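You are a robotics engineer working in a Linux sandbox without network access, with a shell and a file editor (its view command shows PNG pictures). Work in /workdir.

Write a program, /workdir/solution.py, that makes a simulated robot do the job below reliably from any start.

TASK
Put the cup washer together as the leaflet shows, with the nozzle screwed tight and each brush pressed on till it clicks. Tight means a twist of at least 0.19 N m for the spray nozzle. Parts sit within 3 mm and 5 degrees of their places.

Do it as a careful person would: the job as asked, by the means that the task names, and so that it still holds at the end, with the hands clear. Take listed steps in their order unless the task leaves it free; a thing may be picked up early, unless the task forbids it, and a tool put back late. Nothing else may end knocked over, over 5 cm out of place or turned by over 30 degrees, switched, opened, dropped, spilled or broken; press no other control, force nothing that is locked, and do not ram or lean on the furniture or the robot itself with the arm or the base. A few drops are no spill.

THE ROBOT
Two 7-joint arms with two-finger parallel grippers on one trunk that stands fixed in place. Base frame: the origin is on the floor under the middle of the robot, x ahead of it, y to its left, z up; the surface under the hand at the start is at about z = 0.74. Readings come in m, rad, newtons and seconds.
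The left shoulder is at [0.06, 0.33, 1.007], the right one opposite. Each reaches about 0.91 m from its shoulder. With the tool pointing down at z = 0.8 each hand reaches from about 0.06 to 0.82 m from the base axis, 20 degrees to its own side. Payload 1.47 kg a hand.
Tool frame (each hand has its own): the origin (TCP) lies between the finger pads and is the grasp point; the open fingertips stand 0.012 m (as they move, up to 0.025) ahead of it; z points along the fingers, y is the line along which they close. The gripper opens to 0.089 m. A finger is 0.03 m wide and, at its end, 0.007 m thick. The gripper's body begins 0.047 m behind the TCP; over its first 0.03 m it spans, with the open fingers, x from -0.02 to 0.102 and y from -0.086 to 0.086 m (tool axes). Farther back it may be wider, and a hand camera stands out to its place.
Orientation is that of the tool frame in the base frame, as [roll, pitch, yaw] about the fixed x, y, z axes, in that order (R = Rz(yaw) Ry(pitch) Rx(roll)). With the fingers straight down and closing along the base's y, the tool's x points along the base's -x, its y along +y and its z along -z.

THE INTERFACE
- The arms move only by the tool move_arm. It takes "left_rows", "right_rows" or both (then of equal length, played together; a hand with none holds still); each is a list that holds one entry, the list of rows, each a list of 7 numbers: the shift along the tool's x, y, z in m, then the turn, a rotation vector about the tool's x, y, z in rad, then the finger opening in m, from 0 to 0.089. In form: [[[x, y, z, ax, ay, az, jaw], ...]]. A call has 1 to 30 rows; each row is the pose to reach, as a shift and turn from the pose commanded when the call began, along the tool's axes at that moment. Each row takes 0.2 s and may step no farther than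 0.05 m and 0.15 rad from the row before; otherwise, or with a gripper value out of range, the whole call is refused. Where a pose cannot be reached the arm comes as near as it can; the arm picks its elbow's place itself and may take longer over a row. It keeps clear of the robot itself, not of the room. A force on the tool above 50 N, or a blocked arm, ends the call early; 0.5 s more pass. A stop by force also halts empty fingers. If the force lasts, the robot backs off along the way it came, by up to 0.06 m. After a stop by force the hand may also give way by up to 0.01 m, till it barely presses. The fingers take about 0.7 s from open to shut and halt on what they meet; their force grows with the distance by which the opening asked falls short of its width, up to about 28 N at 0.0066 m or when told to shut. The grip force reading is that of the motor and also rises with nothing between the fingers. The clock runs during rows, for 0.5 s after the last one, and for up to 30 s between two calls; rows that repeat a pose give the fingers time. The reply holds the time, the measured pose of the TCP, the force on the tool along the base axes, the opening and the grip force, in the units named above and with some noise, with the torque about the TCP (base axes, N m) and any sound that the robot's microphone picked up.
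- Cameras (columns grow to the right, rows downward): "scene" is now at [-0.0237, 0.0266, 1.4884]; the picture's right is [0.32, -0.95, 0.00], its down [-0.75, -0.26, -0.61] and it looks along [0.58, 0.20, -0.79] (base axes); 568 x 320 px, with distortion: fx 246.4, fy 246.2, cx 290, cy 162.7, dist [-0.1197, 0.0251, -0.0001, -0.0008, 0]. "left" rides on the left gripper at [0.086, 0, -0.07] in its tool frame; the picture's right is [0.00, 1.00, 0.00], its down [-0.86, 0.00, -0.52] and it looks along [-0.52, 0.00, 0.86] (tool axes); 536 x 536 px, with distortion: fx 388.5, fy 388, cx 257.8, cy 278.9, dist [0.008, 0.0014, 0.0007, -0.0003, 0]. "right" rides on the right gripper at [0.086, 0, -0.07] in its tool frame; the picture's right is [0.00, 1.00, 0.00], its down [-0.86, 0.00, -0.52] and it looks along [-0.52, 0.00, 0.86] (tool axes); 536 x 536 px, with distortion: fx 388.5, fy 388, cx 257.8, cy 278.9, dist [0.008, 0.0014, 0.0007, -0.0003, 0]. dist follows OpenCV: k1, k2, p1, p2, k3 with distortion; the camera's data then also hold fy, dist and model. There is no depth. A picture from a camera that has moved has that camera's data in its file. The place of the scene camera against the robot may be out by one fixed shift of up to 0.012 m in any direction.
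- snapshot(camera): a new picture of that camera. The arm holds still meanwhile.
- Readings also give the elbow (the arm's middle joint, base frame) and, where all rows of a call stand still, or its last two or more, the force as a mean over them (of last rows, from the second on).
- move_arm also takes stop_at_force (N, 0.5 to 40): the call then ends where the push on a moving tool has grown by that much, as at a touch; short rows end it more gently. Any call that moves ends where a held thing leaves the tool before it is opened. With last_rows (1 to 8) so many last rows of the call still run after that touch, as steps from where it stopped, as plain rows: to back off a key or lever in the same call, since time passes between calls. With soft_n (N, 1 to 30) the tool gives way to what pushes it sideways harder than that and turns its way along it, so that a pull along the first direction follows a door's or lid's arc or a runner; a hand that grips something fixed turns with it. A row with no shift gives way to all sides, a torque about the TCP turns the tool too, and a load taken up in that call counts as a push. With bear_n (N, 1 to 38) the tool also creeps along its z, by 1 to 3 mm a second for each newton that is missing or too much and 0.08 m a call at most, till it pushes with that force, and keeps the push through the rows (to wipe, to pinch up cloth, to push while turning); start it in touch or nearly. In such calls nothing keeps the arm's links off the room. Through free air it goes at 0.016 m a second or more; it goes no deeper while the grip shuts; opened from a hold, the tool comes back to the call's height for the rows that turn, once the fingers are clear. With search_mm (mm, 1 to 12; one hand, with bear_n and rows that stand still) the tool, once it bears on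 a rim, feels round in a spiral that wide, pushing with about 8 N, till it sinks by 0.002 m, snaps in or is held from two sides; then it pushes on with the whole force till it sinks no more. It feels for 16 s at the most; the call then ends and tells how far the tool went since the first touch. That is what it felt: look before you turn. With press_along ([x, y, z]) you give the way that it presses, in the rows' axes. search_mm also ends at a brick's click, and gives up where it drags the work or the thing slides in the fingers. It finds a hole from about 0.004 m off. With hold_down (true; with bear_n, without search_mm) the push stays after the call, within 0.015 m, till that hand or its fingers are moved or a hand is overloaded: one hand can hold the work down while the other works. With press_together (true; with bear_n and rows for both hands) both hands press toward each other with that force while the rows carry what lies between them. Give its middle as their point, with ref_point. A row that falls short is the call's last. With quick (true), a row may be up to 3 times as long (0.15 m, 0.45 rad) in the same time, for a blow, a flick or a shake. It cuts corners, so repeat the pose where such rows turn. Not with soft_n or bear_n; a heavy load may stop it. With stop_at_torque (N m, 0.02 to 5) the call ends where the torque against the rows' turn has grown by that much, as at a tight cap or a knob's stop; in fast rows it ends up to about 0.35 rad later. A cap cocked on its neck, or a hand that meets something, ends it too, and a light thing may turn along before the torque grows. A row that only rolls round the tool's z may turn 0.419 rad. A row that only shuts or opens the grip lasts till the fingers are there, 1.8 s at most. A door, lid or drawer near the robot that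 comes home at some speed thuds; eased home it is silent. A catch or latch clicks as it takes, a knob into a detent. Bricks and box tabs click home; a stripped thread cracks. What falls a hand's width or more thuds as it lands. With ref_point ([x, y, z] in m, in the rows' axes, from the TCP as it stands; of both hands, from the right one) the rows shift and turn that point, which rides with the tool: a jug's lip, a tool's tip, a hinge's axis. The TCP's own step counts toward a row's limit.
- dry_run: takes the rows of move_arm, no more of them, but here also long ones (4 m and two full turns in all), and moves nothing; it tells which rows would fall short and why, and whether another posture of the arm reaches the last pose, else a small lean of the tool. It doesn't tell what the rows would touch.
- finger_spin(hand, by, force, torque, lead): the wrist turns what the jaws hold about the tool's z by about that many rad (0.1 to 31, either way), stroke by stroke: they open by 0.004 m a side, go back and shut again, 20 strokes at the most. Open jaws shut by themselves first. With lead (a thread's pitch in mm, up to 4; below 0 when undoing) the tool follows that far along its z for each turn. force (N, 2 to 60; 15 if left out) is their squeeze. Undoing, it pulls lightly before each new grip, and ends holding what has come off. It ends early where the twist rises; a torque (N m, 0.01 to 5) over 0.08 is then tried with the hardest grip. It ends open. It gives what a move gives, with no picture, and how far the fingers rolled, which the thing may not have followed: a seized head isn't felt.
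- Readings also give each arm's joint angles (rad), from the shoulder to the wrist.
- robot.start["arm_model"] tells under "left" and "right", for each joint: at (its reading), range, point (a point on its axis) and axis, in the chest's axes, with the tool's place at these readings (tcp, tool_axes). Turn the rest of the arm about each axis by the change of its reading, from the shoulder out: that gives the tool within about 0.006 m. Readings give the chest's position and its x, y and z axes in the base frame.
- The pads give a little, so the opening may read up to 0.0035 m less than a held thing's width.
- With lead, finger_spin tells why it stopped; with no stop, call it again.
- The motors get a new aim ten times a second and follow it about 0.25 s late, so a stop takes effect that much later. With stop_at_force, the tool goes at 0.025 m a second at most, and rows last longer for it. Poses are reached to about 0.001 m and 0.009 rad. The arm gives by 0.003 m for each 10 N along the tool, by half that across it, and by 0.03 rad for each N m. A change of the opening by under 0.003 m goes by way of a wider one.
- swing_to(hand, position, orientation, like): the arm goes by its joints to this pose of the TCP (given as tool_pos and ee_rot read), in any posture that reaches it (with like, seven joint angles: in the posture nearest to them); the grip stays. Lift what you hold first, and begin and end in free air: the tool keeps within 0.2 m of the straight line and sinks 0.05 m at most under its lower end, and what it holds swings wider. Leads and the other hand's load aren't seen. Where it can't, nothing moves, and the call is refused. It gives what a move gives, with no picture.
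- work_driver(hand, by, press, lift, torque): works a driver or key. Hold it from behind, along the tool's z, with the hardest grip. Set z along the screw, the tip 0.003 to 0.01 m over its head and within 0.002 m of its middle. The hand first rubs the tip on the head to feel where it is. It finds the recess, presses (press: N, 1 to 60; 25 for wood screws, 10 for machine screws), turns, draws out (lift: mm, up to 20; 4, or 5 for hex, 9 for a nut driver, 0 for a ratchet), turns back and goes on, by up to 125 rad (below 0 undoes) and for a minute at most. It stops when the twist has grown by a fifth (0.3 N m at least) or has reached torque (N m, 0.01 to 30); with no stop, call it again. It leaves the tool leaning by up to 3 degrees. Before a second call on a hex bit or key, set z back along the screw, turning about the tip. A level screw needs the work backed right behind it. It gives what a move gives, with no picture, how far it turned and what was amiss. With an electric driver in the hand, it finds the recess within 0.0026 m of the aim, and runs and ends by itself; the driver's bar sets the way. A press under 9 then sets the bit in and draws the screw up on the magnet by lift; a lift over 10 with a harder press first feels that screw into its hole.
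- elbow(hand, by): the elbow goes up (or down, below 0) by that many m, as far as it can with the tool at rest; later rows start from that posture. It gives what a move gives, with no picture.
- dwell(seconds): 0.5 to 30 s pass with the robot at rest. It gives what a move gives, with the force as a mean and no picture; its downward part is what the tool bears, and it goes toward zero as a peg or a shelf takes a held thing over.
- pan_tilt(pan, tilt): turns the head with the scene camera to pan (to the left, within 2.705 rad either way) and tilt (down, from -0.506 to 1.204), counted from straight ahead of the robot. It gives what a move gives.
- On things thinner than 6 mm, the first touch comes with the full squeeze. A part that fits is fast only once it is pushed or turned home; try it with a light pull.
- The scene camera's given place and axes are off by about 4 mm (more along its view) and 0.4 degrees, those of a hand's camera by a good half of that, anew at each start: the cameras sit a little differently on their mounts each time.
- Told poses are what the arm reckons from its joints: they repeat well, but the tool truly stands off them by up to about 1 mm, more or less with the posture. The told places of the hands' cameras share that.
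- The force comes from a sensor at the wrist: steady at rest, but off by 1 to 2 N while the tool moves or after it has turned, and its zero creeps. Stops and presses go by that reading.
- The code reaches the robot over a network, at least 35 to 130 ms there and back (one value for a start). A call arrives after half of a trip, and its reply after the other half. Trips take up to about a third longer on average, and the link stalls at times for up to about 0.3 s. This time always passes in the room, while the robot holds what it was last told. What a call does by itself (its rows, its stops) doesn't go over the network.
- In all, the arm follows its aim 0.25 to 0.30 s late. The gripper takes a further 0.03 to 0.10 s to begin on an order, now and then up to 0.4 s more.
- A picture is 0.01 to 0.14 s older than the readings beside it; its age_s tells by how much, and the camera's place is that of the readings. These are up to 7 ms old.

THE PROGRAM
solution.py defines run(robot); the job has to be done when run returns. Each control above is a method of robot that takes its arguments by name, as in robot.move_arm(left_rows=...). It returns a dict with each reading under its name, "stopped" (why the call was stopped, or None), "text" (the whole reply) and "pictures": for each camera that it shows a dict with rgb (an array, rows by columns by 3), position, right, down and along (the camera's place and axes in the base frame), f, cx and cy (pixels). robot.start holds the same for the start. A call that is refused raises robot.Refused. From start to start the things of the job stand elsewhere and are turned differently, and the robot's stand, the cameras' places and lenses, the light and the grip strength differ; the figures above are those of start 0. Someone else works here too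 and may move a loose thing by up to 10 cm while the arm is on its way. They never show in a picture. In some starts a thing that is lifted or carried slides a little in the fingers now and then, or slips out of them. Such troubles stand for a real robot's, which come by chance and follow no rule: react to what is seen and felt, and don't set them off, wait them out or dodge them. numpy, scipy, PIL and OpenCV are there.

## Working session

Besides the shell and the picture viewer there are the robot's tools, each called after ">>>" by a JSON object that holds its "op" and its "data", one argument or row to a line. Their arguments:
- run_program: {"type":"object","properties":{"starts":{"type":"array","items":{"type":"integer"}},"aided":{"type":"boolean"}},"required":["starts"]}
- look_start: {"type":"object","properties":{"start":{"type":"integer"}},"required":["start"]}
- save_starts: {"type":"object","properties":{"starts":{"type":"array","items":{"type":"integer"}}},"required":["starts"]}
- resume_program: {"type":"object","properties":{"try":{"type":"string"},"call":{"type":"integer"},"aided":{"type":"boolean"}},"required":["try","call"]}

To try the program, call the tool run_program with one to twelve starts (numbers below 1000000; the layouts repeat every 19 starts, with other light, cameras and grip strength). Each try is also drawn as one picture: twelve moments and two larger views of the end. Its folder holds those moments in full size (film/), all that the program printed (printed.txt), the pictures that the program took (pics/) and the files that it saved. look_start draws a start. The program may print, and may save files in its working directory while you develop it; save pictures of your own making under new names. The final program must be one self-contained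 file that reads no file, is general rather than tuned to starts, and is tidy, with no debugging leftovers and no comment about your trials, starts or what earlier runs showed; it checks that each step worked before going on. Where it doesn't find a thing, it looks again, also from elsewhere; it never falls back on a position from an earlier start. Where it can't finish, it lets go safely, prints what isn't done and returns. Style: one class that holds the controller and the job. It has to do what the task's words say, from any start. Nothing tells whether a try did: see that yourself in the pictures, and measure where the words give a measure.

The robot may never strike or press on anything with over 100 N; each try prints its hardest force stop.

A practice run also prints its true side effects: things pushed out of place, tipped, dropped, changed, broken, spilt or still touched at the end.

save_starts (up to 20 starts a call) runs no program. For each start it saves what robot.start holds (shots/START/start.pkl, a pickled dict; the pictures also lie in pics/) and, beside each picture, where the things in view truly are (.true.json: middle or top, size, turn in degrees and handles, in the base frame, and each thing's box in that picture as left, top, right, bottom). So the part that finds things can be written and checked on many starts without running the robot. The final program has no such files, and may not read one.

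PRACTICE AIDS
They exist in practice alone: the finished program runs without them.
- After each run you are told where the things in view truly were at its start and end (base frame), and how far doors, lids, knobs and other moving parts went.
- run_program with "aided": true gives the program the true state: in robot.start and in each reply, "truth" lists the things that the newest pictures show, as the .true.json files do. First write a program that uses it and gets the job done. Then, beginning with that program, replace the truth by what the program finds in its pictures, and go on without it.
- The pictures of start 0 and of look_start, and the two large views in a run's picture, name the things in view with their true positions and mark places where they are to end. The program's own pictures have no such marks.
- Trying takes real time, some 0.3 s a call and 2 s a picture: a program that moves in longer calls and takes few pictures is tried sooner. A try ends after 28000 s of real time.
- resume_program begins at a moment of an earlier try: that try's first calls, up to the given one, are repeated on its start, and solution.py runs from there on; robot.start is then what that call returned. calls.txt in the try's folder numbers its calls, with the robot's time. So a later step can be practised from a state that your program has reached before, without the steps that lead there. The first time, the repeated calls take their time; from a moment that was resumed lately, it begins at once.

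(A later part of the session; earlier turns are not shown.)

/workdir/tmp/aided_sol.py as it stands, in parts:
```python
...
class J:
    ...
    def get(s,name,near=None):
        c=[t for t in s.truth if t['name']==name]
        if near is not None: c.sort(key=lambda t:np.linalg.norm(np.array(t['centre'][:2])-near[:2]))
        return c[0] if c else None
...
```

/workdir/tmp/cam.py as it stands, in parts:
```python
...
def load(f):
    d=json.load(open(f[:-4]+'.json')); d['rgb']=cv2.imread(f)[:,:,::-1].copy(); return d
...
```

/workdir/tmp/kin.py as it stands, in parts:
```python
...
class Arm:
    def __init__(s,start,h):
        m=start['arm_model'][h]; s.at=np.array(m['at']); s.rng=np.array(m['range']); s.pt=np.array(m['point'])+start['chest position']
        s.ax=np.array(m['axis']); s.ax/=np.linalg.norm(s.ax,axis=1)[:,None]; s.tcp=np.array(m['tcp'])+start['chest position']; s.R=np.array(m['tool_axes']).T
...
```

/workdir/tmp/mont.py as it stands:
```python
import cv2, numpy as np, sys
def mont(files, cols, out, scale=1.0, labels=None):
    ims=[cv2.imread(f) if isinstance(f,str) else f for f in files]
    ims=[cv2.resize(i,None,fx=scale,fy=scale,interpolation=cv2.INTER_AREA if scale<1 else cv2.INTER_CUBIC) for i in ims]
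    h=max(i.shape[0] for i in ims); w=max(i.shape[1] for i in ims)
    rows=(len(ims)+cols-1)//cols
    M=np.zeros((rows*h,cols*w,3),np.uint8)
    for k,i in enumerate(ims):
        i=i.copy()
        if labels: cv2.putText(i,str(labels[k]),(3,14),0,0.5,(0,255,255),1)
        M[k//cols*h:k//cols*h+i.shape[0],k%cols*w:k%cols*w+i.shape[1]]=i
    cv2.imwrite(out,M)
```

View /workdir/tmp/a.png

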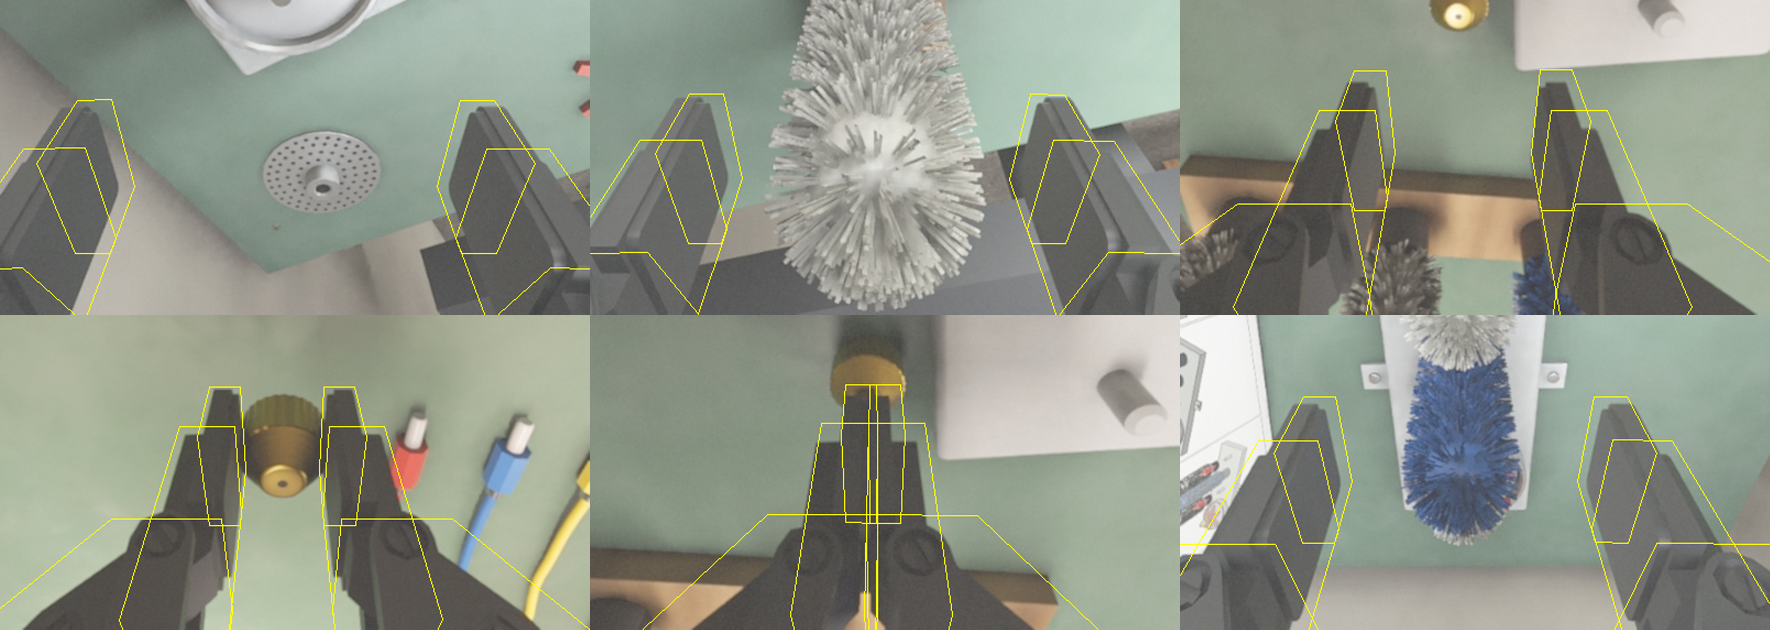

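View /workdir/tmp/b.png

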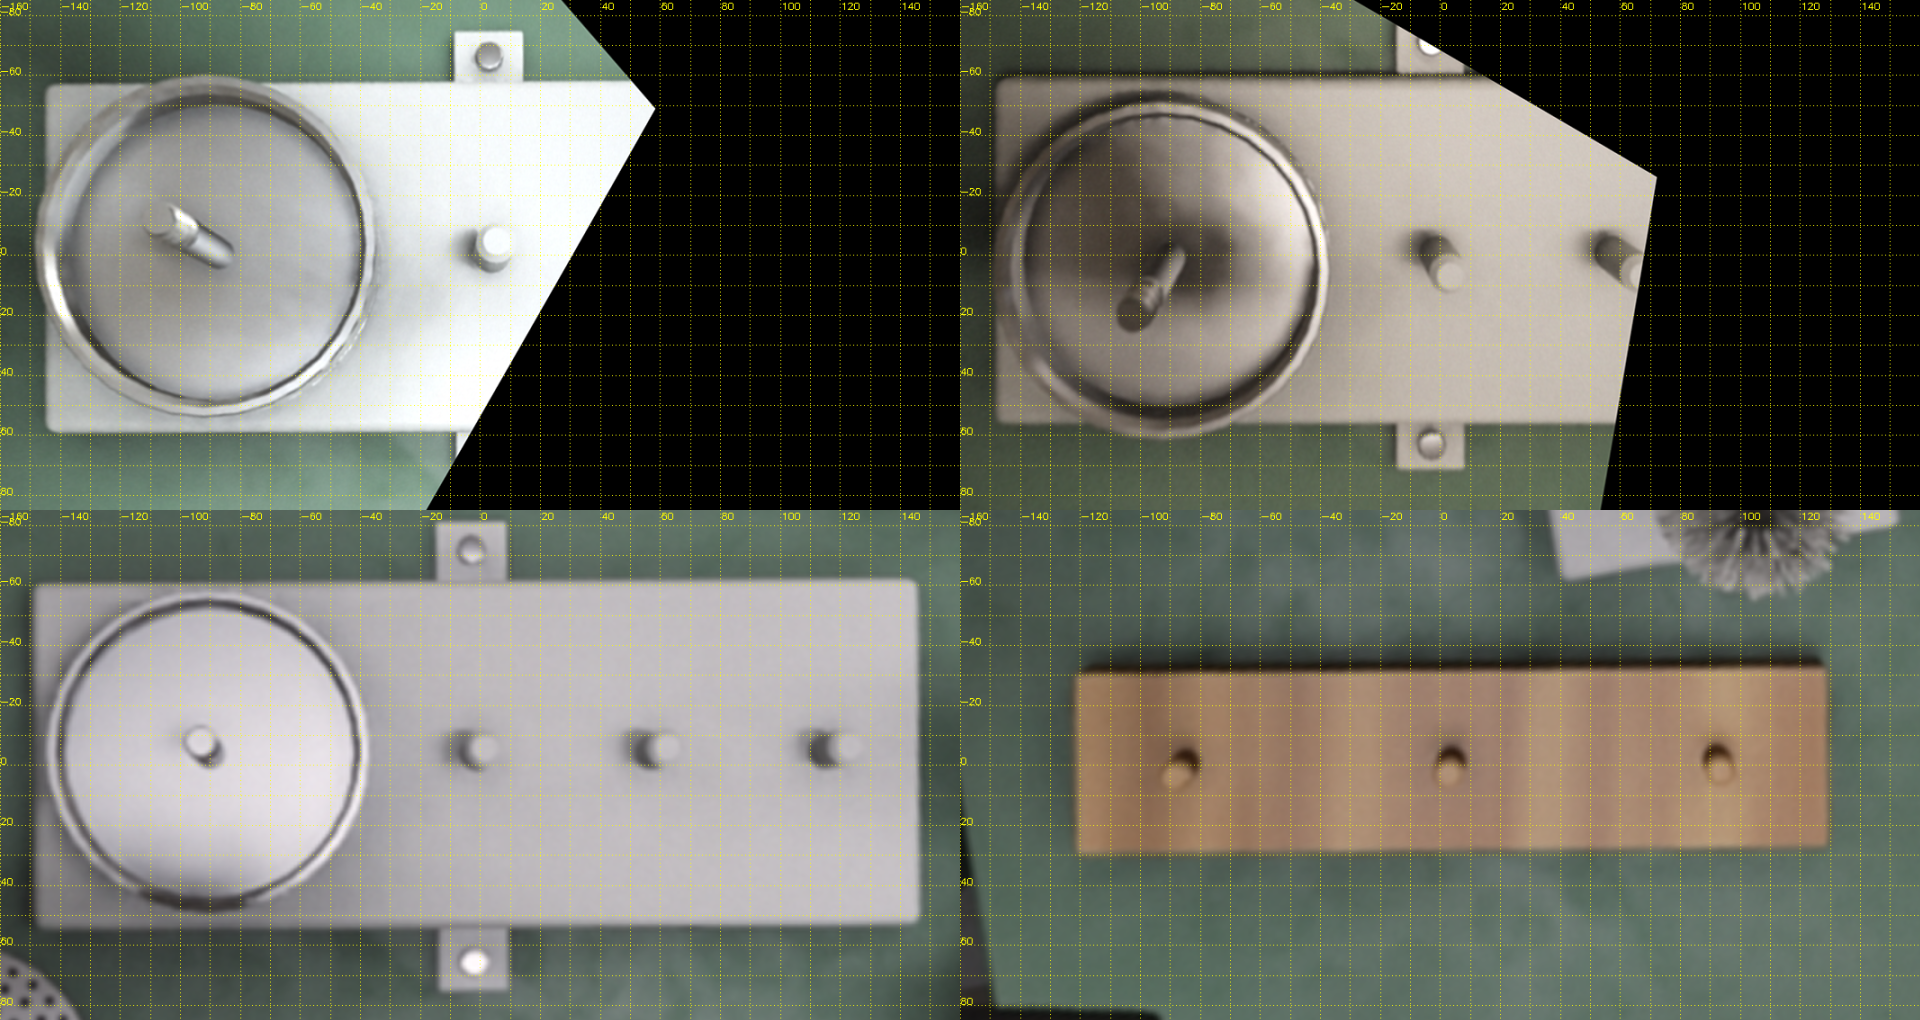

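```bash
cd /workdir && cat > src/head.py <<'EOF'
"""Puts the cup washer together: strainer, star, nozzle, then the three brushes."""

from types import SimpleNamespace

import cv2
import numpy as np
from scipy.ndimage import distance_transform_edt, gaussian_filter1d, map_coordinates
from scipy.spatial.transform import Rotation

TABLE = 0.74
UP = np.array([0.0, 0.0, 1.0])
DOWNWARD = np.diag([1.0, -1.0, -1.0])


def turn(vector):
    return Rotation.from_rotvec(vector).as_matrix()


def pose(position, axes=None, yaw=0.0):
    return SimpleNamespace(p=np.array(position, float), R=turn(yaw * UP) if axes is None else axes)


def placed(frame, points):
    return frame.p + np.asarray(points) @ frame.R.T


def yaw_of(frame):
    return np.arctan2(frame.R[1, 0], frame.R[0, 0])


def ramp(value, low, high):
    return np.clip((value - low) / (high - low), 0.0, 1.0)


def block(xs, ys, zs):
    return np.array([[x, y, z] for x in xs for y in ys for z in zs], float)


def lathe(*rings):
    """Corner points of a round convex body, from (radius, height) pairs."""
    angles = np.linspace(0, 2 * np.pi, 32, endpoint=False)
    return np.array([[r * np.cos(a), r * np.sin(a), z] for r, z in rings for a in angles])


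def fingertip(opening):
    """How far the fingertips stand ahead of the TCP."""
    return np.interp(opening, [0.024, 0.035, 0.05, 0.07, 0.089], [0.0252, 0.0244, 0.0228, 0.0185, 0.012])


# Each thing is a set of convex solids in its own frame, whose origin lies under its axis.
# "solids" give the outline that is fitted in the feature "look"; "hides" only cover things.
STAR_ARM = np.r_[block([0.011], [-0.0050, 0.0050], [0.0, 0.0085]), block([0.0428], [-0.0035, 0.0035], [0.0, 0.0055])]
PLATE = SimpleNamespace(
    name="base", look="bright", solids=[block([-0.0572, 0.2328], [-0.057, 0.057], [0.016])],
    hides=[lathe((0.053, 0.016), (0.053, 0.033))] + [block([0.074, 0.102], [s * 0.055, s * 0.085], [0.008]) for s in (1, -1)])
REST = SimpleNamespace(
    name="brush rest", look="wood", solids=[block([-0.125, 0.125], [-0.03, 0.03], [0.016])], hides=[])
STRAINER = SimpleNamespace(
    name="strainer", look="dots", solids=[lathe((r, 0.003)) for r in (0.0185, 0.0265, 0.0345, 0.0405)],
    hides=[lathe((0.0125, 0.0), (0.0125, 0.016))])
STAR = SimpleNamespace(
    name="star", look="red", hides=[],
    solids=[lathe((0.012, 0.0), (0.012, 0.016))] + [STAR_ARM @ turn(k * np.pi / 3 * UP) for k in range(6)])
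NOZZLE = SimpleNamespace(
    name="nozzle", look="brass", solids=[lathe((0.012, 0.0), (0.012, 0.011), (0.006, 0.022))], hides=[])
EOF
cat > src/vision.py <<'EOF'
    # ------------------------------------------------------------------ pictures

    def view_of(self, picture, tool, opening):
        """Bundle a hand camera's picture with its geometry and the area that the fingers cover."""
        u, _, v = np.linalg.svd(np.array([picture["right"], picture["down"], picture["along"]], float))
        view = SimpleNamespace(
            rgb=cv2.GaussianBlur(np.float32(picture["rgb"]), (0, 0), 0.7), looks={}, tool=tool,
            place=np.array(picture["position"], float), axes=u @ v, dist=picture.get("dist", [0.0] * 5),
            focal=np.array([picture["f"], picture.get("fy", picture["f"])]),
            centre=np.array([picture["cx"], picture["cy"]]))
        half, tip = opening / 2, fingertip(opening)
        finger = [block([-0.0155, 0.0155], [half, half + 0.0075], [tip, tip - 0.02]),
                  block([-0.0155, 0.0155], [half, half + 0.0125], [tip - 0.016, tip - 0.06]),
                  np.r_[block([-0.016, 0.016], [half, half + 0.02], [tip - 0.042]),
                        block([-0.02, 0.02], [min(half, 0.012), half + 0.04], [-0.05])]]
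        view.fingers = self.shadow(view, [placed(tool, part * [1, side, 1]) for part in finger for side in (1, -1)])
        return view

    def camera(self, view, mount=None):
        """The camera's place and axes, corrected for how it sits on its mount."""
        mount = self.mount if mount is None else mount
        return view.place + view.tool.R @ mount[:3], view.axes @ turn(view.tool.R @ mount[3:]).T

    def project(self, view, points, mount=None):
        place, axes = self.camera(view, mount)
        local = (np.asarray(points) - place) @ axes.T
        flat = np.clip(local[..., :2] / np.maximum(local[..., 2:], 1e-3), -6, 6)
        x, y = flat[..., 0], flat[..., 1]
        k1, k2, p1, p2, k3 = view.dist
        square = np.minimum(x * x + y * y, 1.5)
        gain = 1 + square * (k1 + square * (k2 + square * k3)) + 2 * (p1 * y + p2 * x)
        return np.stack([x * gain + p2 * square, y * gain + p1 * square], -1) * view.focal + view.centre

    def shadow(self, view, solids):
        """The pixels that these convex solids cover."""
        mask = np.zeros(view.rgb.shape[:2], np.float32)
        for solid in solids:
            cv2.fillConvexPoly(mask, cv2.convexHull(np.int32(np.round(16 * self.project(view, solid)))), 1, shift=4)
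        return mask

    @staticmethod
    def sample(image, pixels, outside=0.0):
        return map_coordinates(image, [pixels[..., 1], pixels[..., 0]], order=1, cval=outside)

    def balance(self, view):
        """Take the light's colour cast from the green table top."""
        red, green, blue = np.log(view.rgb + 6).transpose(2, 0, 1)
        table = (green - (red + blue) / 2 > 0.08) & (np.abs(red - blue) < 0.5) & (green > np.log(50))
        if table.sum() > 2000:
            self.cast = float(np.median((red - blue)[table])) / 2

    def look(self, view, name):
        """A feature picture that is high on one kind of surface."""
        if name not in view.looks:
            red, green, blue = np.log(view.rgb + 6).transpose(2, 0, 1)
            red, blue = red - green - self.cast, blue - green + self.cast
            lit = ramp(view.rgb.max(2), 12, 30)
            grey = view.rgb.mean(2)
            neutral = ramp(np.abs(red - blue), 0.3, 0.18) * ramp(red + blue, 0.3, 0.15)
            view.looks[name] = np.float32({
                "table": lambda: ramp(red + blue, -0.06, -0.14) * ramp(np.abs(red - blue), 0.36, 0.24) * lit,
                "pale": lambda: ramp(red + blue, -0.17, -0.05) * neutral * ramp(grey, 40, 90),
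                "bright": lambda: (view.rgb @ [1, -0.8, 1]) / 150,
                "wood": lambda: ramp(red, 0.0, 0.13) * ramp(red, 0.5, 0.35) * ramp(blue, 0.0, -0.1) * lit,
                "grain": lambda: (view.rgb @ [1.5, -1, 0]) / 100,
                "red": lambda: ramp(red, 0.1, 0.5) * ramp(blue + 0.5 * red, -0.2, 0.05) * lit,
                "brass": lambda: ramp(red - blue, 0.25, 0.75) * ramp(blue + 0.5 * red, 0.0, -0.2) * lit,
                "blue": lambda: ramp(blue - red, 0.25, 0.7) * lit,
                "dots": lambda: ramp(cv2.morphologyEx(np.log(grey + 6), cv2.MORPH_BLACKHAT, np.ones((17, 17))), 0.1, 0.8),
            }[name]())
        return view.looks[name]

    # ------------------------------------------------------------------ fitting shapes to pictures

    def outline(self, view, shape, frame, covers):
        """Points of the shape's visible outline in its own frame, and their outward normals in the picture."""
        points, onward = [], []
        for solid in shape.solids:
            hull = cv2.convexHull(np.float32(self.project(view, placed(frame, solid))), returnPoints=False)[:, 0]
            corners = solid[np.r_[hull, hull[0]]]
            along = np.r_[0, np.cumsum(np.linalg.norm(np.diff(corners, axis=0), axis=1))]
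            stations = np.arange(0, along[-1] - 1e-4, 0.001)
            points.append(np.stack([np.interp(stations, along, c) for c in corners.T], 1))
            onward.append(np.stack([np.interp(stations + 1e-4, along, c) for c in corners.T], 1))
        points, onward = np.vstack(points), np.vstack(onward)
        pixels = self.project(view, placed(frame, points))
        tangents = self.project(view, placed(frame, onward)) - pixels
        normals = tangents[:, ::-1] * [1, -1] / (np.linalg.norm(tangents, axis=1, keepdims=True) + 1e-9)
        hidden = view.fingers + self.shadow(view, [placed(frame, s) for s in shape.hides] + list(covers))
        seen = sum(self.sample(hidden, pixels + k * normals, 1.0) for k in (-3, 0, 3)) < 0.5
        if shape.look != "dots":
            seen &= self.sample(self.shadow(view, [placed(frame, s) for s in shape.solids]), pixels + 2.5 * normals) < 0.5
        return points[seen], pixels[seen], normals[seen]

    def edges(self, view, shape, frame, covers, reach):
        """Search the picture along the outline's normals, up to reach pixels to either side."""
        points, pixels, normals = self.outline(view, shape, frame, covers)
        steps = np.arange(-reach - 4, reach + 4.1, 0.25)
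        profiles = self.sample(self.look(view, shape.look), pixels[:, None] + steps[:, None] * normals[:, None])
        if shape.look == "dots":
            response = gaussian_filter1d(profiles, 6, axis=1) - 1.4 * gaussian_filter1d(profiles, 24, axis=1) / 2
        else:
            response = -16 * gaussian_filter1d(profiles, 4, axis=1, order=1)
        best = np.argmax(response * ramp(np.abs(steps), 2.5 * reach, 0.5 * reach) * (np.abs(steps) <= reach), axis=1)
        strength = ramp(response[np.arange(len(best)), best], 0.08, 0.4)
        return points, normals, pixels + steps[best, None] * normals, strength

    def fit(self, views, shape, frame, slack, covers=(), reaches=(12, 7, 4, 3, 3), calibrate=False):
        """Refine a pose, within its slack (three shifts, three turns); also tell what share of the outline fits."""
        scale = np.r_[slack, np.repeat([0.002, 0.004], 3) * calibrate]
        mount, change = self.mount, np.zeros(12)

        def guess(values):
            values = values * scale
            return pose(frame.p + values[:3], turn(values[3:6]) @ frame.R), mount + values[6:]

        def misses(values):
            moved, seat = guess(values)
            return np.concatenate([((self.project(view, placed(moved, points), seat) - found) * normals).sum(1)
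                                   for view, (points, normals, found, _) in zip(views, marks)])

        for reach in reaches:
            moved, self.mount = guess(change)
            marks = [self.edges(view, shape, moved, covers, reach) for view in views]
            strength = np.concatenate([mark[3] for mark in marks])
            for _ in range(4):
                miss = misses(change)
                slopes = np.stack([(misses(change + 0.01 * e) - miss) * 100 if s else 0 * miss
                                   for e, s in zip(np.eye(12), scale)], 1)
                weighted = slopes.T * 0.3 * strength / (1 + (4 * miss / reach) ** 2)
                change = change - np.linalg.solve(weighted @ slopes + np.eye(12), weighted @ miss + change)
        moved, self.mount = guess(change)
        moved.quality = float(np.sum(strength * (np.abs(misses(change)) < 1.5)) / max(len(strength), 25))
        return moved
EOF
cat > tmp/vt.py <<'EOF'
import sys,glob,json,pickle; sys.path.insert(0,'/workdir/tmp')
from mont import *
import os
exec(open('/workdir/src/head.py').read()+'\nclass W:\n'+open('/workdir/src/vision.py').read()+(open('/workdir/src/find.py').read() if os.path.exists('/workdir/src/find.py') else ''))
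np.set_printoptions(precision=2,suppress=True,linewidth=170)
RUNS=sorted(glob.glob('/workdir/runs/009*')+glob.glob('/workdir/runs/010*'))
def neww():
    w=W.__new__(W); w.mount=np.zeros(6); w.cast=0.; return w
def lv(w,fn):
    d=json.load(open(fn[:-4]+'.json')); d['rgb']=cv2.imread(fn)[:,:,::-1]
    v=w.view_of(d,pose(d['tool'],Rotation.from_euler('xyz',d['rot']).as_matrix()),d['width']); v.d=d; v.fn=fn; return v
def vs(w,r,tag): return [lv(w,f) for f in sorted(glob.glob(f'{r}/d*_{tag}.png'))]
def tr(v,name,near=None):
    c=[t for t in v.d['truth'] if name in t['name']]
    if near is not None: c.sort(key=lambda t:np.linalg.norm(np.array(t['centre'][:2])-near[:2]))
    return c[0] if c else None
def draw(w,v,shape,frame,covers=(),half=None,k=2,look=False):
    pts,n,found,st=w.edges(v,shape,frame,covers,3); px=w.project(v,placed(frame,pts))
    im=np.uint8(255*(v.rgb[:,:,::-1]/255)**0.7) if not look else cv2.cvtColor(np.uint8(np.clip(w.look(v,shape.look),0,1)*200),cv2.COLOR_GRAY2BGR)
    o=np.zeros(2) if half is None else np.round(w.project(v,frame.p+[0,0,0.008]))-half
    sz=536 if half is None else 2*half
    im=cv2.warpAffine(np.ascontiguousarray(im),np.array([[k,0,-o[0]*k],[0,k,-o[1]*k]],float),(int(sz*k),int(sz*k)),flags=cv2.INTER_CUBIC)
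    for p,f,s in zip(px,found,st):
        cv2.circle(im,tuple(np.int32((p-o)*k*16)),10,(0,255,0),-1,cv2.LINE_AA,4)
        if s>0.3: cv2.circle(im,tuple(np.int32((f-o)*k*16)),10,(255,0,255),-1,cv2.LINE_AA,4)
    return im
def calib(w,r):
    w.balance(vs(w,r,'survey')[0])
    V=vs(w,r,'base'); post=np.array(V[0].d['post']); S=vs(w,r,'survey')[1:2]
    f=w.fit(S,PLATE,pose([*post,TABLE],yaw=-np.pi/2),[.005,.005,0,0,0,.03])
    f=w.fit(V+S,PLATE,f,[.01,.01,0,0,0,.03],reaches=(14,10,7,4,3,3),calibrate=True); w.plate=f
    return f,post,V
EOF
cat > tmp/t1.py <<'EOF'
from vt import *
import time
ims=[]
for r in RUNS:
    w=neww(); t=time.time(); f,post,V=calib(w,r)
    per=[(w.fit([v],PLATE,f,[.003,.003,0,0,0,.01],reaches=(4,3,3)).p-f.p)[:2]*1000 for v in V]
    print(r[-8:],'err',(f.p[:2]-post)*1000,'yaw %.2f q %.2f'%(np.degrees(yaw_of(f))+90,f.quality),'mount',w.mount*1000,'per',np.round(np.ravel(per),1),'%.1fs'%(time.time()-t))
    if r[-2:] in('t0','13'): ims+=[draw(w,v,PLATE,f,k=1)[:400] for v in V]
mont(ims,4,'/workdir/tmp/a.png',0.9)
EOF
cd tmp && python3 t1.py
```

```text
9_start3 err [0.81 0.76] yaw -0.43 q 0.92 mount [2.03 2.4  0.78 7.49 4.18 2.16] per [-0.1  0.2  0.3  0.5 -0.1 -1.   0.3  0.1] 0.9s
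0_start0 err [0.17 2.09] yaw -0.21 q 0.93 mount [-5.41  2.49  0.78  4.13  2.92  9.5 ] per [-0.1 -0.   0.2  0.1 -0.1 -0.8  0.3  0.3] 0.9s
_start10 err [0.93 2.87] yaw -0.37 q 0.91 mount [-0.07  2.19 -1.6   4.62  2.54  7.18] per [-0.1 -0.2  0.1  0.1 -0.1 -0.8  0.2  0.3] 0.9s
_start11 err [-0.02  0.7 ] yaw -0.36 q 0.89 mount [ 2.44  2.51 -2.33  0.93  5.1   6.09] per [-0.  -0.2  0.3  0.5 -0.1 -0.4  0.1  1. ] 0.8s
_start12 err [0.97 0.96] yaw -0.26 q 0.91 mount [-3.2   1.43  1.25  5.09  6.22  5.14] per [-0.1 -0.3  0.4  0.4 -0.1 -0.3  0.2  0.4] 0.8s
_start13 err [0.36 0.67] yaw -0.36 q 0.91 mount [-1.84  3.97  0.89  5.55  4.68  7.09] per [ 0.  -0.3 -0.   0.6  0.  -0.4  0.   0.5] 0.8s
0_start2 err [1.35 2.33] yaw -0.19 q 0.91 mount [-4.91  2.29  4.62  7.48 -4.07  7.82] per [-0.1  0.   0.1  0.4 -0.  -0.8  0.2  0.1] 0.8s
0_start4 err [0.63 0.93] yaw -0.31 q 0.96 mount [-3.45 -0.87  0.63  1.95 -2.8   4.61] per [ 0.  -0.2  0.1  0.2 -0.  -0.3  0.1  0.4] 0.9s
0_start5 err [0.92 0.62] yaw -0.15 q 0.92 mount [-3.91  1.92  0.71  8.45  3.69  6.69] per [-0.1 -0.2  0.1  0.7 -0.1 -0.5  0.1  0.3] 0.9s
0_start6 err [-0.3   0.97] yaw -0.31 q 0.92 mount [-2.3   1.43 -3.41  5.73  7.68  8.76] per [-0.1 -0.1  0.2  0.3 -0.1 -0.3  0.2  0.3] 0.9s
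0_start7 err [0.07 3.09] yaw -0.55 q 0.92 mount [-1.15  1.45 -2.24  1.69  0.3   9.35] per [ 0.   0.3  0.1 -0.  -0.  -1.   0.1  0.2] 0.8s
0_start8 err [0.67 2.12] yaw -0.41 q 0.90 mount [-0.73  2.35 -1.72  6.63  1.2   6.59] per [-0.   0.1  0.1  0.1 -0.1 -0.8  0.1  0.3] 1.0s
0_start9 err [0.13 0.76] yaw -0.56 q 0.91 mount [-0.92  2.72 -1.68  3.74  1.13  3.88] per [ 0.1  0.2  0.1 -0.1 -0.  -0.9  0.   0.3] 0.8s
```

View /workdir/tmp/a.png

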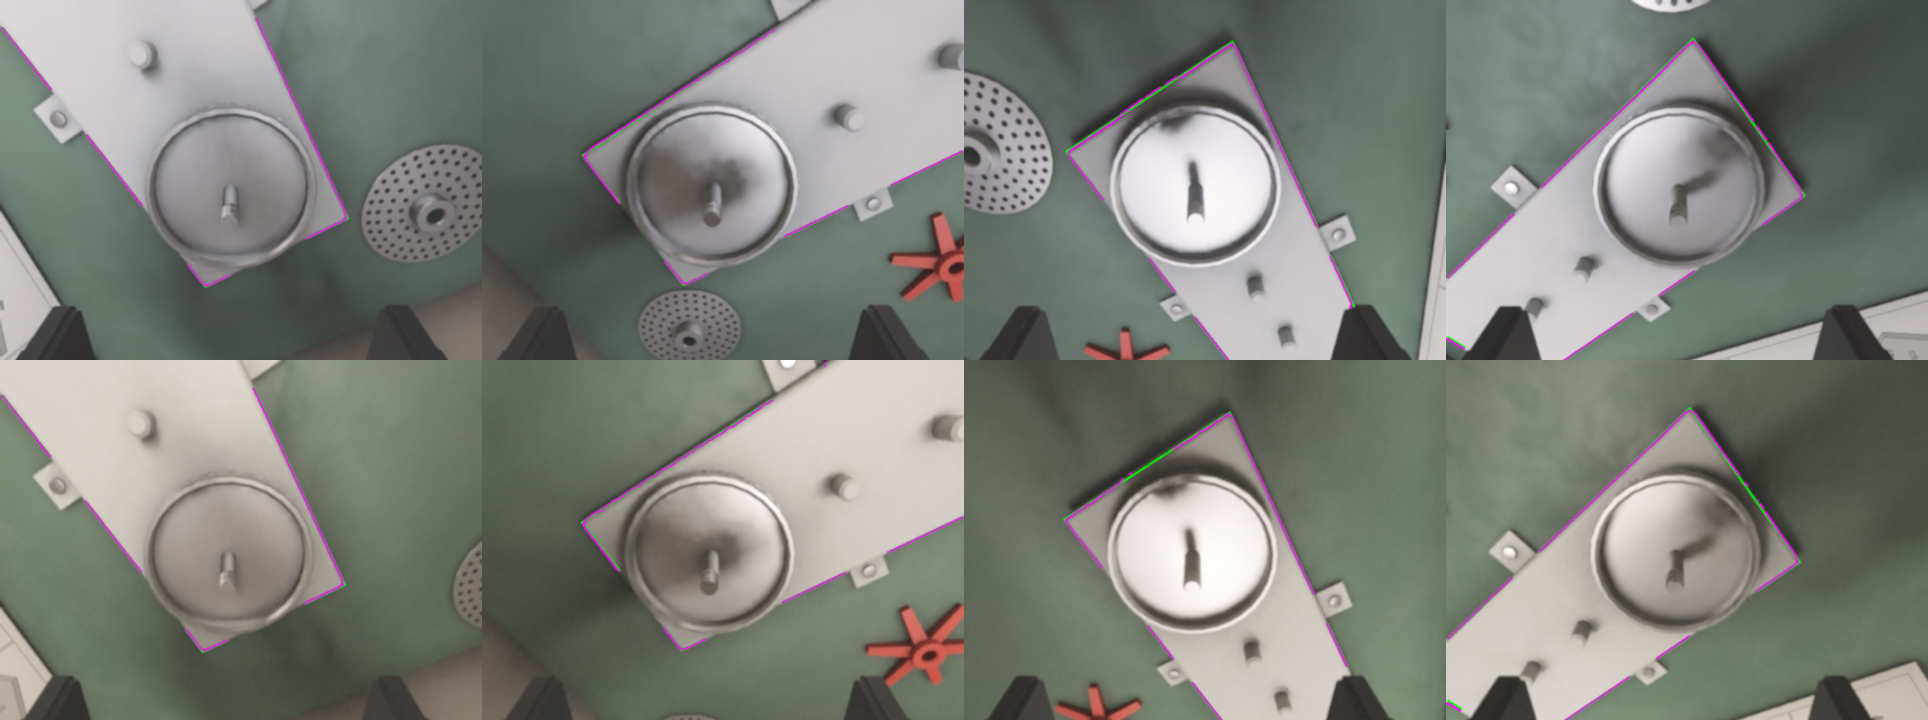

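```bash
cd /workdir/tmp && cat > t2.py <<'EOF'
from vt import *
def per_edge(w,v,f):
    pts,n,found,st=w.edges(v,PLATE,f,(),4); px=w.project(v,placed(f,pts)); m=((found-px)*n).sum(1)
    o=[]
    for sel in (pts[:,0]<-0.0571,pts[:,0]>0.2327,pts[:,1]<-0.0569,pts[:,1]>0.0569):
        s=sel&(st>0.5); o.append('%5.1f(%3d)'%(np.median(m[s]),s.sum()) if s.sum()>3 else '    -     ')
    return ' '.join(o)
for r in (RUNS[1],RUNS[10],RUNS[5]):
    w=neww(); f,post,V=calib(w,r); print(r,(f.p[:2]-post)*1000,w.mount*1000)
    for v in V+vs(w,r,'survey')+vs(w,r,'strainer_done')+vs(w,r,'tall_over')+vs(w,r,'short_over'): print('  ',v.fn[-20:],per_edge(w,v,f),v.d.get('age_s'),np.round(v.d['tool'],3))
    print(v.d.keys(), v.d['right'],v.d['position'],v.d['rot'])
    w.mount*=0; f=w.fit(V,PLATE,pose([*post,TABLE],yaw=-np.pi/2),[.01,.01,0,0,0,.03],reaches=(14,10,7,4,3,3),calibrate=True); print('  base only',(f.p[:2]-post)*1000,w.mount*1000)
    print([ (t['name'],t['centre']) for t in vs(w,r,'strainer_done')[0].d['truth']])
EOF
python3 t2.py
```

```text
/workdir/runs/010_start0 [0.17 2.09] [-5.41  2.49  0.78  4.13  2.92  9.5 ]
   start0/d004_base.png   0.0( 52)     -        0.2(130)   0.2(111) 0.048 [0.57 0.4  0.9 ]
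   start0/d005_base.png   0.2( 60)     -       -0.2(111)   0.5(129) 0.03 [0.57 0.4  0.9 ]
   start0/d006_base.png  -2.0( 78)   0.2( 63)  -0.2(206)  -0.5(178) 0.023 [0.57 0.4  0.9 ]
   start0/d007_base.png   0.5( 76)   2.0( 16)  -0.2(205)  -0.2(168) 0.039 [0.57 0.4  0.9 ]
   art0/d001_survey.png   1.7( 62)   1.2(115)  -0.2(252)   0.5(226) 0.046 [0.48 0.28 1.12]
   art0/d002_survey.png   1.5( 80)   0.5(115)   0.0(249)   0.0(227) 0.043 [0.48 0.37 1.12]
   art0/d003_survey.png     -        2.2(115)  -0.7(182)   1.7(166) 0.037 [0.48 0.08 1.12]
   14_strainer_done.png   0.2( 13)     -        0.5( 92)  -1.2( 87) 0.046 [0.57 0.4  0.88]
   0/d036_tall_over.png   0.0(  9)   4.0( 72)  -1.0( 97)   2.0(213) 0.048 [0.57 0.26 0.92]
   /d043_short_over.png     -       -0.7(  9)  -1.5(105)   1.0(107) 0.052 [0.57 0.32 0.89]
   /d050_short_over.png     -        4.0( 22)  -1.2( 91)   0.7(115) 0.044 [0.57 0.2  0.89]
dict_keys(['position', 'right', 'down', 'along', 'f', 'cx', 'cy', 'fy', 'dist', 'model', 'age_s', 'truth', 'tool', 'rot', 'width', 'post', 'rgb']) [-1.0, -0.0012, 0.0011] [0.5741, 0.1149, 0.9573] [-3.141, -0.003, -1.569]
  base only [0.18 2.12] [-4.93  0.69  0.88 -0.37  0.99 -0.11]
[('round strainer', [0.575, 0.403, 0.768]), ('rinser star', [0.43, 0.28, 0.748]), ('spray nozzle', [0.404, 0.024, 0.751]), ('short brush', [0.385, 0.128, 0.818]), ('tall brush', [0.559, 0.101, 0.836]), ('short brush', [0.472, 0.115, 0.818]), ('cup washer leaflet', [0.814, 0.305, 0.873]), ('brush rest', [0.472, 0.115, 0.755])]
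/workdir/runs/010_start7 [0.07 3.09] [-1.15  1.45 -2.24  1.69  0.3   9.35]
   start7/d004_base.png   0.5( 51)     -        0.0(131)   0.2(119) 0.095 [0.62 0.35 0.9 ]
   start7/d005_base.png   0.0( 61)     -        0.0(114)   0.2(135) 0.063 [0.62 0.35 0.9 ]
   start7/d006_base.png  -2.0(101)   0.0( 67)  -0.5(208)  -0.2(178) 0.065 [0.62 0.35 0.9 ]
   start7/d007_base.png   0.5( 95)   1.7( 22)   0.0(211)  -0.5(165) 0.09 [0.62 0.35 0.9 ]
   art7/d001_survey.png   0.7( 72)   1.7(115)   0.0(255)   0.0(217) 0.092 [0.48 0.28 1.12]
   art7/d002_survey.png   1.2( 78)   0.5(115)   0.0(249)  -0.2(225) 0.077 [0.54 0.32 1.12]
   art7/d003_survey.png     -        2.2(113)  -2.0(186)   3.0(170) 0.077 [0.53 0.03 1.12]
   14_strainer_done.png   0.5( 10)     -        0.7( 94)  -1.5( 90) 0.075 [0.62 0.35 0.88]
   7/d033_tall_over.png  -0.5( 12)   4.0(114)  -2.2( 88)   2.2(223) 0.065 [0.62 0.21 0.92]
   /d040_short_over.png     -       -3.6(  6)  -2.5(109)   2.0(111) 0.074 [0.62 0.27 0.89]
   /d047_short_over.png  -4.0(  8)   4.0( 10)  -3.2(102)   2.5(124) 0.081 [0.62 0.15 0.89]
dict_keys(['position', 'right', 'down', 'along', 'f', 'cx', 'cy', 'fy', 'dist', 'model', 'age_s', 'truth', 'tool', 'rot', 'width', 'post', 'rgb']) [-1.0, -0.0002, 0.0021] [0.6246, 0.0657, 0.9568] [3.14, -0.002, -1.571]
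  base only [0.06 3.06] [-0.17  0.05 -1.74 -1.12 -4.22  0.24]
[('round strainer', [0.625, 0.353, 0.768]), ('rinser star', [0.501, 0.201, 0.748]), ('spray nozzle', [0.408, 0.23, 0.751]), ('short brush', [0.531, -0.01, 0.818]), ('tall brush', [0.697, 0.049, 0.836]), ('short brush', [0.614, 0.02, 0.818]), ('cup washer leaflet', [0.884, 0.301, 0.873]), ('brush rest', [0.614, 0.02, 0.755])]
/workdir/runs/010_start13 [0.36 0.67] [-1.84  3.97  0.89  5.55  4.68  7.09]
   tart13/d004_base.png  -0.5( 51)     -       -0.2(130)   0.0(112) 0.018 [0.62 0.4  0.9 ]
   tart13/d005_base.png   1.0( 61)     -        0.0(114)   0.0(133) 0.021 [0.62 0.4  0.9 ]
   tart13/d006_base.png  -0.7( 76)   0.2( 65)  -0.2(208)   0.0(171) 0.04 [0.62 0.4  0.9 ]
   tart13/d007_base.png   1.0( 76)   2.5( 13)   0.0(203)  -0.2(162) 0.031 [0.62 0.4  0.9 ]
   rt13/d001_survey.png   1.7( 62)   1.2(115)  -0.2(262)   0.7(217) 0.025 [0.48 0.28 1.12]
   rt13/d002_survey.png   1.7( 79)   0.5(115)   0.0(241)   0.0(230) 0.032 [0.54 0.37 1.12]
   rt13/d003_survey.png     -        2.2(114)  -1.2(183)   2.0(168) 0.048 [0.53 0.08 1.12]
   14_strainer_done.png  -0.2(  8)     -        0.0( 99)  -0.7( 92) 0.02 [0.62 0.4  0.88]
dict_keys(['position', 'right', 'down', 'along', 'f', 'cx', 'cy', 'fy', 'dist', 'model', 'age_s', 'truth', 'tool', 'rot', 'width', 'post', 'rgb']) [-1.0, 0.0047, -0.0002] [0.6239, 0.3166, 0.9496] [-3.14, 0.002, -1.576]
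  base only [0.36 0.77] [-1.31  2.39  1.08  1.51  2.41 -0.83]
[('round strainer', [0.625, 0.403, 0.768]), ('rinser star', [0.467, 0.299, 0.748]), ('spray nozzle', [0.543, 0.203, 0.751]), ('short brush', [0.41, 0.078, 0.818]), ('tall brush', [0.583, 0.045, 0.836]), ('short brush', [0.497, 0.061, 0.818]), ('cup washer leaflet', [0.87, 0.263, 0.873]), ('brush rest', [0.497, 0.061, 0.755])]
```

```bash
cd /workdir/tmp && cat > t3.py <<'EOF'
from vt import *
from scipy.optimize import least_squares
PLATE.solids=[block([-0.0595, 0.2345], [-0.057, 0.057], [0.016])]
def brush_solid(p,h): return p+lathe((0.028,0.0),(0.028,h))
data=[]
for r in RUNS:
    w=neww(); w.balance(vs(w,r,'survey')[0]); V=vs(w,r,'base'); post=np.array(V[0].d['post']); f=pose([*post,TABLE],yaw=-np.pi/2)
    V+=vs(w,r,'survey')+vs(w,r,'strainer_done')+vs(w,r,'star_done')+vs(w,r,'nozzle_done')
    f=w.fit(V,PLATE,f,[.0005,.0005,0,0,0,0],reaches=(14,10,7,4,3,3),calibrate=True)
    obs=[]
    for v in V:
        pts,n,found,st=w.edges(v,PLATE,f,(),4)
        cam=f.R.T@(w.camera(v)[0]-f.p)
        for e,(sel,far) in enumerate(((pts[:,0]<-0.0594,cam[0]>-0.055),(pts[:,0]>0.2344,cam[0]<0.23),(pts[:,1]<-0.0569,cam[1]>-0.052),(pts[:,1]>0.0569,cam[1]<0.052))):
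            s=np.flatnonzero(sel&(st>0.7))[::4]
            if len(s)>2 and far:
                nn=cv2.undistortPoints(found[s][:,None],np.array([[v.focal[0],0,v.centre[0]],[0,v.focal[1],v.centre[1]],[0,0,1]]),np.array(v.dist))[:,0]
                obs.append((SimpleNamespace(place=v.place,axes=v.axes,tool=v.tool,fn=v.fn),e,np.c_[nn,np.ones(len(nn))]))
    data.append((w,post,obs))
def res_run(dims,x,w,post,obs,detail=False):
    f=pose([post[0]+x[6]*5e-4,post[1]+x[7]*5e-4,TABLE],yaw=-np.pi/2+x[8]*5e-4); m=x[:6]*np.repeat([0.002,0.004],3); out=[]
    x0,x1,hw,rho,bl=dims/1000; top=0.016
    for v,e,rays in obs:
        c,A=w.camera(v,m); c=f.R.T@(c-f.p); d=rays@A@f.R
        ax,sg,pos=[(0,-1,x0),(0,1,x1),(1,-1,-hw),(1,1,hw)][e]
        u=sg*(pos-c[ax])-rho; z=top-rho-c[2]; du=sg*d[:,ax]; dz=d[:,2]; L=np.hypot(du,dz)
        dist=-(u*(-dz)+z*du)/L-rho
        rr=dist/np.hypot(u,z)*388-bl*1000
        out.append(rr)
    return out
def res(p):
    return np.concatenate([np.r_[np.concatenate(res_run(p[:5],p[5+9*i:14+9*i],*D)),p[5+9*i:14+9*i]*0.5] for i,D in enumerate(data)])
s=least_squares(res,np.r_[-59.5,234.5,57,2,0,np.zeros(9*len(data))],loss='soft_l1',f_scale=0.5)
print('dims',s.x[:5],'rms',np.median(np.abs(s.fun)))
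for i,D in enumerate(data): print(RUNS[i][-8:],s.x[5+9*i:14+9*i]*[2,2,2,4,4,4,.5,.5,.5])
i=1
for (v,e,_),rr in zip(data[i][2],res_run(s.x[:5],s.x[5+9*i:14+9*i],*data[i])): print(v.fn[-18:],e,len(rr),np.round([rr[0],np.median(rr),rr[-1]],1),end=' | ')
EOF
time python3 t3.py
```

```text
dims [-59.4  235.85  57.72   2.52  -0.23] rms 0.13194997971249478
9_start3 [ 3.95  0.7   0.5   2.76  0.55 -4.44  0.65 -0.36 -1.49]
0_start0 [-3.58  0.34  0.68 -2.93 -1.01  3.48  0.02  0.77  1.15]
_start10 [ 1.88 -0.23 -1.97 -1.32 -1.19 -2.8   0.7   1.67  2.48]
_start11 [ 4.02  0.58 -2.73 -4.62  2.44 -1.69 -0.09 -0.44  0.53]
_start12 [-1.63 -0.08  1.2  -0.26  2.88  0.57  0.86 -0.29 -0.42]
_start13 [-0.19  2.02  0.7  -0.62  1.44 -0.2   0.29 -0.47  0.3 ]
0_start2 [-2.65  0.33  4.53  0.49 -8.93  3.99  1.28  1.02 -0.38]
0_start4 [-1.76 -1.59  0.18  0.72 -6.21 -0.1   0.53 -0.19 -0.42]
0_start5 [-1.98  0.15  0.39  1.14 -0.18  5.26  0.9  -0.58 -2.13]
0_start6 [-0.7  -0.31 -3.62 -0.02  4.54  3.12 -0.4  -0.22 -0.58]
0_start7 [ 0.86 -0.81 -2.75 -2.84 -3.32 -2.53 -0.12  1.89  1.9 ]
0_start8 [ 1.18  0.25 -1.88  0.71 -2.62 -1.67  0.57  0.91  0.23]
0_start9 [ 0.54  0.89 -2.18 -1.27 -1.04 -4.27  0.07 -0.37 -2.06]
art0/d004_base.png 0 16 [-1.4 -0.1 -0.4] | art0/d004_base.png 2 33 [-0.3 -0.1 -0.2] | art0/d004_base.png 3 29 [-2.   0.2  0.3] | art0/d005_base.png 0 16 [-2.1  0.1 -0.4] | art0/d005_base.png 2 28 [-0.2 -0.1 -0. ] | art0/d006_base.png 1 16 [-0.3 -0.3 -0.3] | art0/d006_base.png 2 53 [-3.5 -0.  -0.1] | art0/d006_base.png 3 45 [-0.6 -0.1 -4. ] | art0/d007_base.png 0 18 [-1.2  0.2 -2.1] | art0/d007_base.png 1 4 [-0.5 -0.5 -0.5] | art0/d007_base.png 3 42 [-0.8 -0.  -0.3] | t0/d001_survey.png 0 18 [-0.6  0.1  0.1] | t0/d001_survey.png 1 29 [-0.9 -0.  -0.2] | t0/d001_survey.png 2 65 [-1.1  0.1 -0. ] | t0/d001_survey.png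 3 57 [-0.1 -0.  -0.1] | t0/d002_survey.png 0 25 [-0.8 -0.1 -0.2] | t0/d002_survey.png 1 29 [-0.8  0.1 -0.1] | t0/d002_survey.png 2 64 [-1.4  0.1 -0.3] | t0/d002_survey.png 3 58 [-0.  -0.1 -0.1] | t0/d003_survey.png 2 46 [-0.7  0.1  0.1] | t0/d003_survey.png 3 42 [ 0.3  0.2 -0. ] | _strainer_done.png 0 7 [-1.9 -0.2  0. ] | _strainer_done.png 2 25 [ 0.   0.  -0.5] | _strainer_done.png 3 24 [-0.8 -0.2 -0.3] | d024_star_done.png 0 16 [-1.8  0.1 -0.6] | d024_star_done.png 2 30 [ 0.2  0.2 -0.3] | d024_star_done.png 3 33 [-1.5  0.3  0.2] | 31_nozzle_done.png 0 16 [-1.7 -0.1 -1.5] | 31_nozzle_done.png 2 29 [-0.2  0.1 -0.4] | 31_nozzle_done.png 3 33 [-1.8 -0.1 -0.2] | 
real	0m42.324s
user	0m44.972s
sys	0m0.377s
```

```bash
cd /workdir/tmp && cat > t4.py <<'EOF'
from vt import *
for r in RUNS:
    f=sorted(glob.glob(r+'/d*_end.json'))
    if not f: continue
    d=json.load(open(f[0])); post=np.array(d['post'])
    print(r[-8:],' '.join('%s%s'%(t['name'].split()[-1][:4],np.round((np.array(t['centre'][:2])-post)*1000,1)) for t in d['truth'] if t['name'].split()[-1] in('strainer','star','nozzle','brush') and abs(t['centre'][0]-post[0])<0.005))
    o=[]
    for fn in sorted(glob.glob(r+'/d*_down.json')):
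        d=json.load(open(fn)); p=np.array(d['tool']); k=fn.split('_')[-2]
        t=min([t for t in d['truth'] if k in t['name']] or [None],key=lambda t:t and np.linalg.norm(np.array(t['centre'][:2])-p[:2]))
        if t and abs(d['rot'][1])<0.05: o.append('%s%s'%(k[:4],np.round((np.array(t['centre'][:2])-p[:2])*1000,1)))
    print('      true-tcp',' '.join(o))
EOF
python3 t4.py
```

```text
9_start3 stra[1.5 0. ] star[-0.5  0. ] nozz[0.5 0. ] brus[   0.5 -204. ] brus[   0.5 -146. ] brus[  0.5 -88. ]
      true-tcp stra[-0.2  0.5] star[-0.6 -0.2] nozz[-0.5  0.5] shor[-0.5  0.8]
0_start0 stra[0.5 0. ] star[0.5 0. ] nozz[0.5 0. ] brus[   0.5 -204. ] brus[   0.5 -146. ] brus[  0.5 -88. ]
      true-tcp stra[ 0.4 -0.2] star[-0.7 -0.1] nozz[ 0.  -0.2] tall[-0.9 -0.2] shor[-0.2  0.7] shor[-0.2 -0.8]
_start10 stra[0.5 0. ] star[-0.5  0. ] nozz[0.5 0. ] brus[   0.5 -204. ] brus[   0.5 -146. ] brus[  0.5 -88. ]
      true-tcp stra[-0.5 -1. ] star[-0.4 -1.2] tall[-0.3 -1. ] shor[-0.2 -1.2] shor[-0.6 -1.5]
_start11 stra[0.5 0. ] star[ 0.5 -1. ] nozz[0.5 0. ] brus[   0.5 -204. ] brus[   0.5 -146. ] brus[  0.5 -88. ]
      true-tcp stra[ 0.3 -0.8] star[ 0.6 -1.2] nozz[ 0.1 -0.3] shor[0.  0.3]
_start12 
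      true-tcp 
_start13 stra[0.5 0. ] star[0.5 1. ]
      true-tcp stra[0.8 0.4] star[0.  0.4]
0_start2 stra[0.5 1. ] star[0.5 1. ] nozz[0.5 0. ] brus[   0.5 -204. ] brus[   0.5 -146. ] brus[  0.5 -88. ]
      true-tcp stra[-0.4  0.1] star[0.1 0.7] nozz[-0.4 -1.1] tall[ 0.5 -0.8] shor[-0.5 -0.5] shor[-0.5 -1.7]
0_start4 stra[0.5 0. ] star[0.5 0. ] nozz[0.5 0. ] brus[   0.5 -204. ] brus[   0.5 -146. ] brus[  0.5 -88. ]
      true-tcp stra[0.5 0.9] star[-0.5  1. ] nozz[ 0.  -0.4] shor[0.2 0.3] shor[0.1 0.7]
0_start5 stra[0.5 0. ] star[0.5 0. ] nozz[0.5 0. ] brus[   0.5 -204. ] brus[   0.5 -146. ] brus[  0.5 -88. ]
      true-tcp stra[-0.4 -0.1] star[-1.2  0.3] tall[ 0.6 -0.1] shor[-0.7  0.3] shor[-0.4 -0.1]
0_start6 stra[0.5 0. ]
      true-tcp stra[0.5 0.6]
0_start7 stra[0.5 0. ] star[-0.5  0. ] nozz[0.5 0. ] brus[   0.5 -204. ] brus[   0.5 -146. ] brus[  0.5 -88. ]
      true-tcp stra[0.3 0.4] star[0.4 0.2] nozz[ 0.4 -0.3] shor[ 0.2 -0.6] shor[ 0.1 -1.1]
0_start8 stra[0.5 0. ] star[0.5 0. ]
      true-tcp stra[-0.1  1.1] star[ 0.6 -0.4]
0_start9 stra[0.5 0. ] star[0.5 0. ] nozz[0.5 0. ] brus[   0.5 -204. ] brus[   0.5 -146. ] brus[  0.5 -88. ]
      true-tcp stra[0.2 0. ] star[-0.4  0.4] nozz[ 0.  -0.3] tall[-0.8  1.2] shor[0.  0.7] shor[0.3 2. ]
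```

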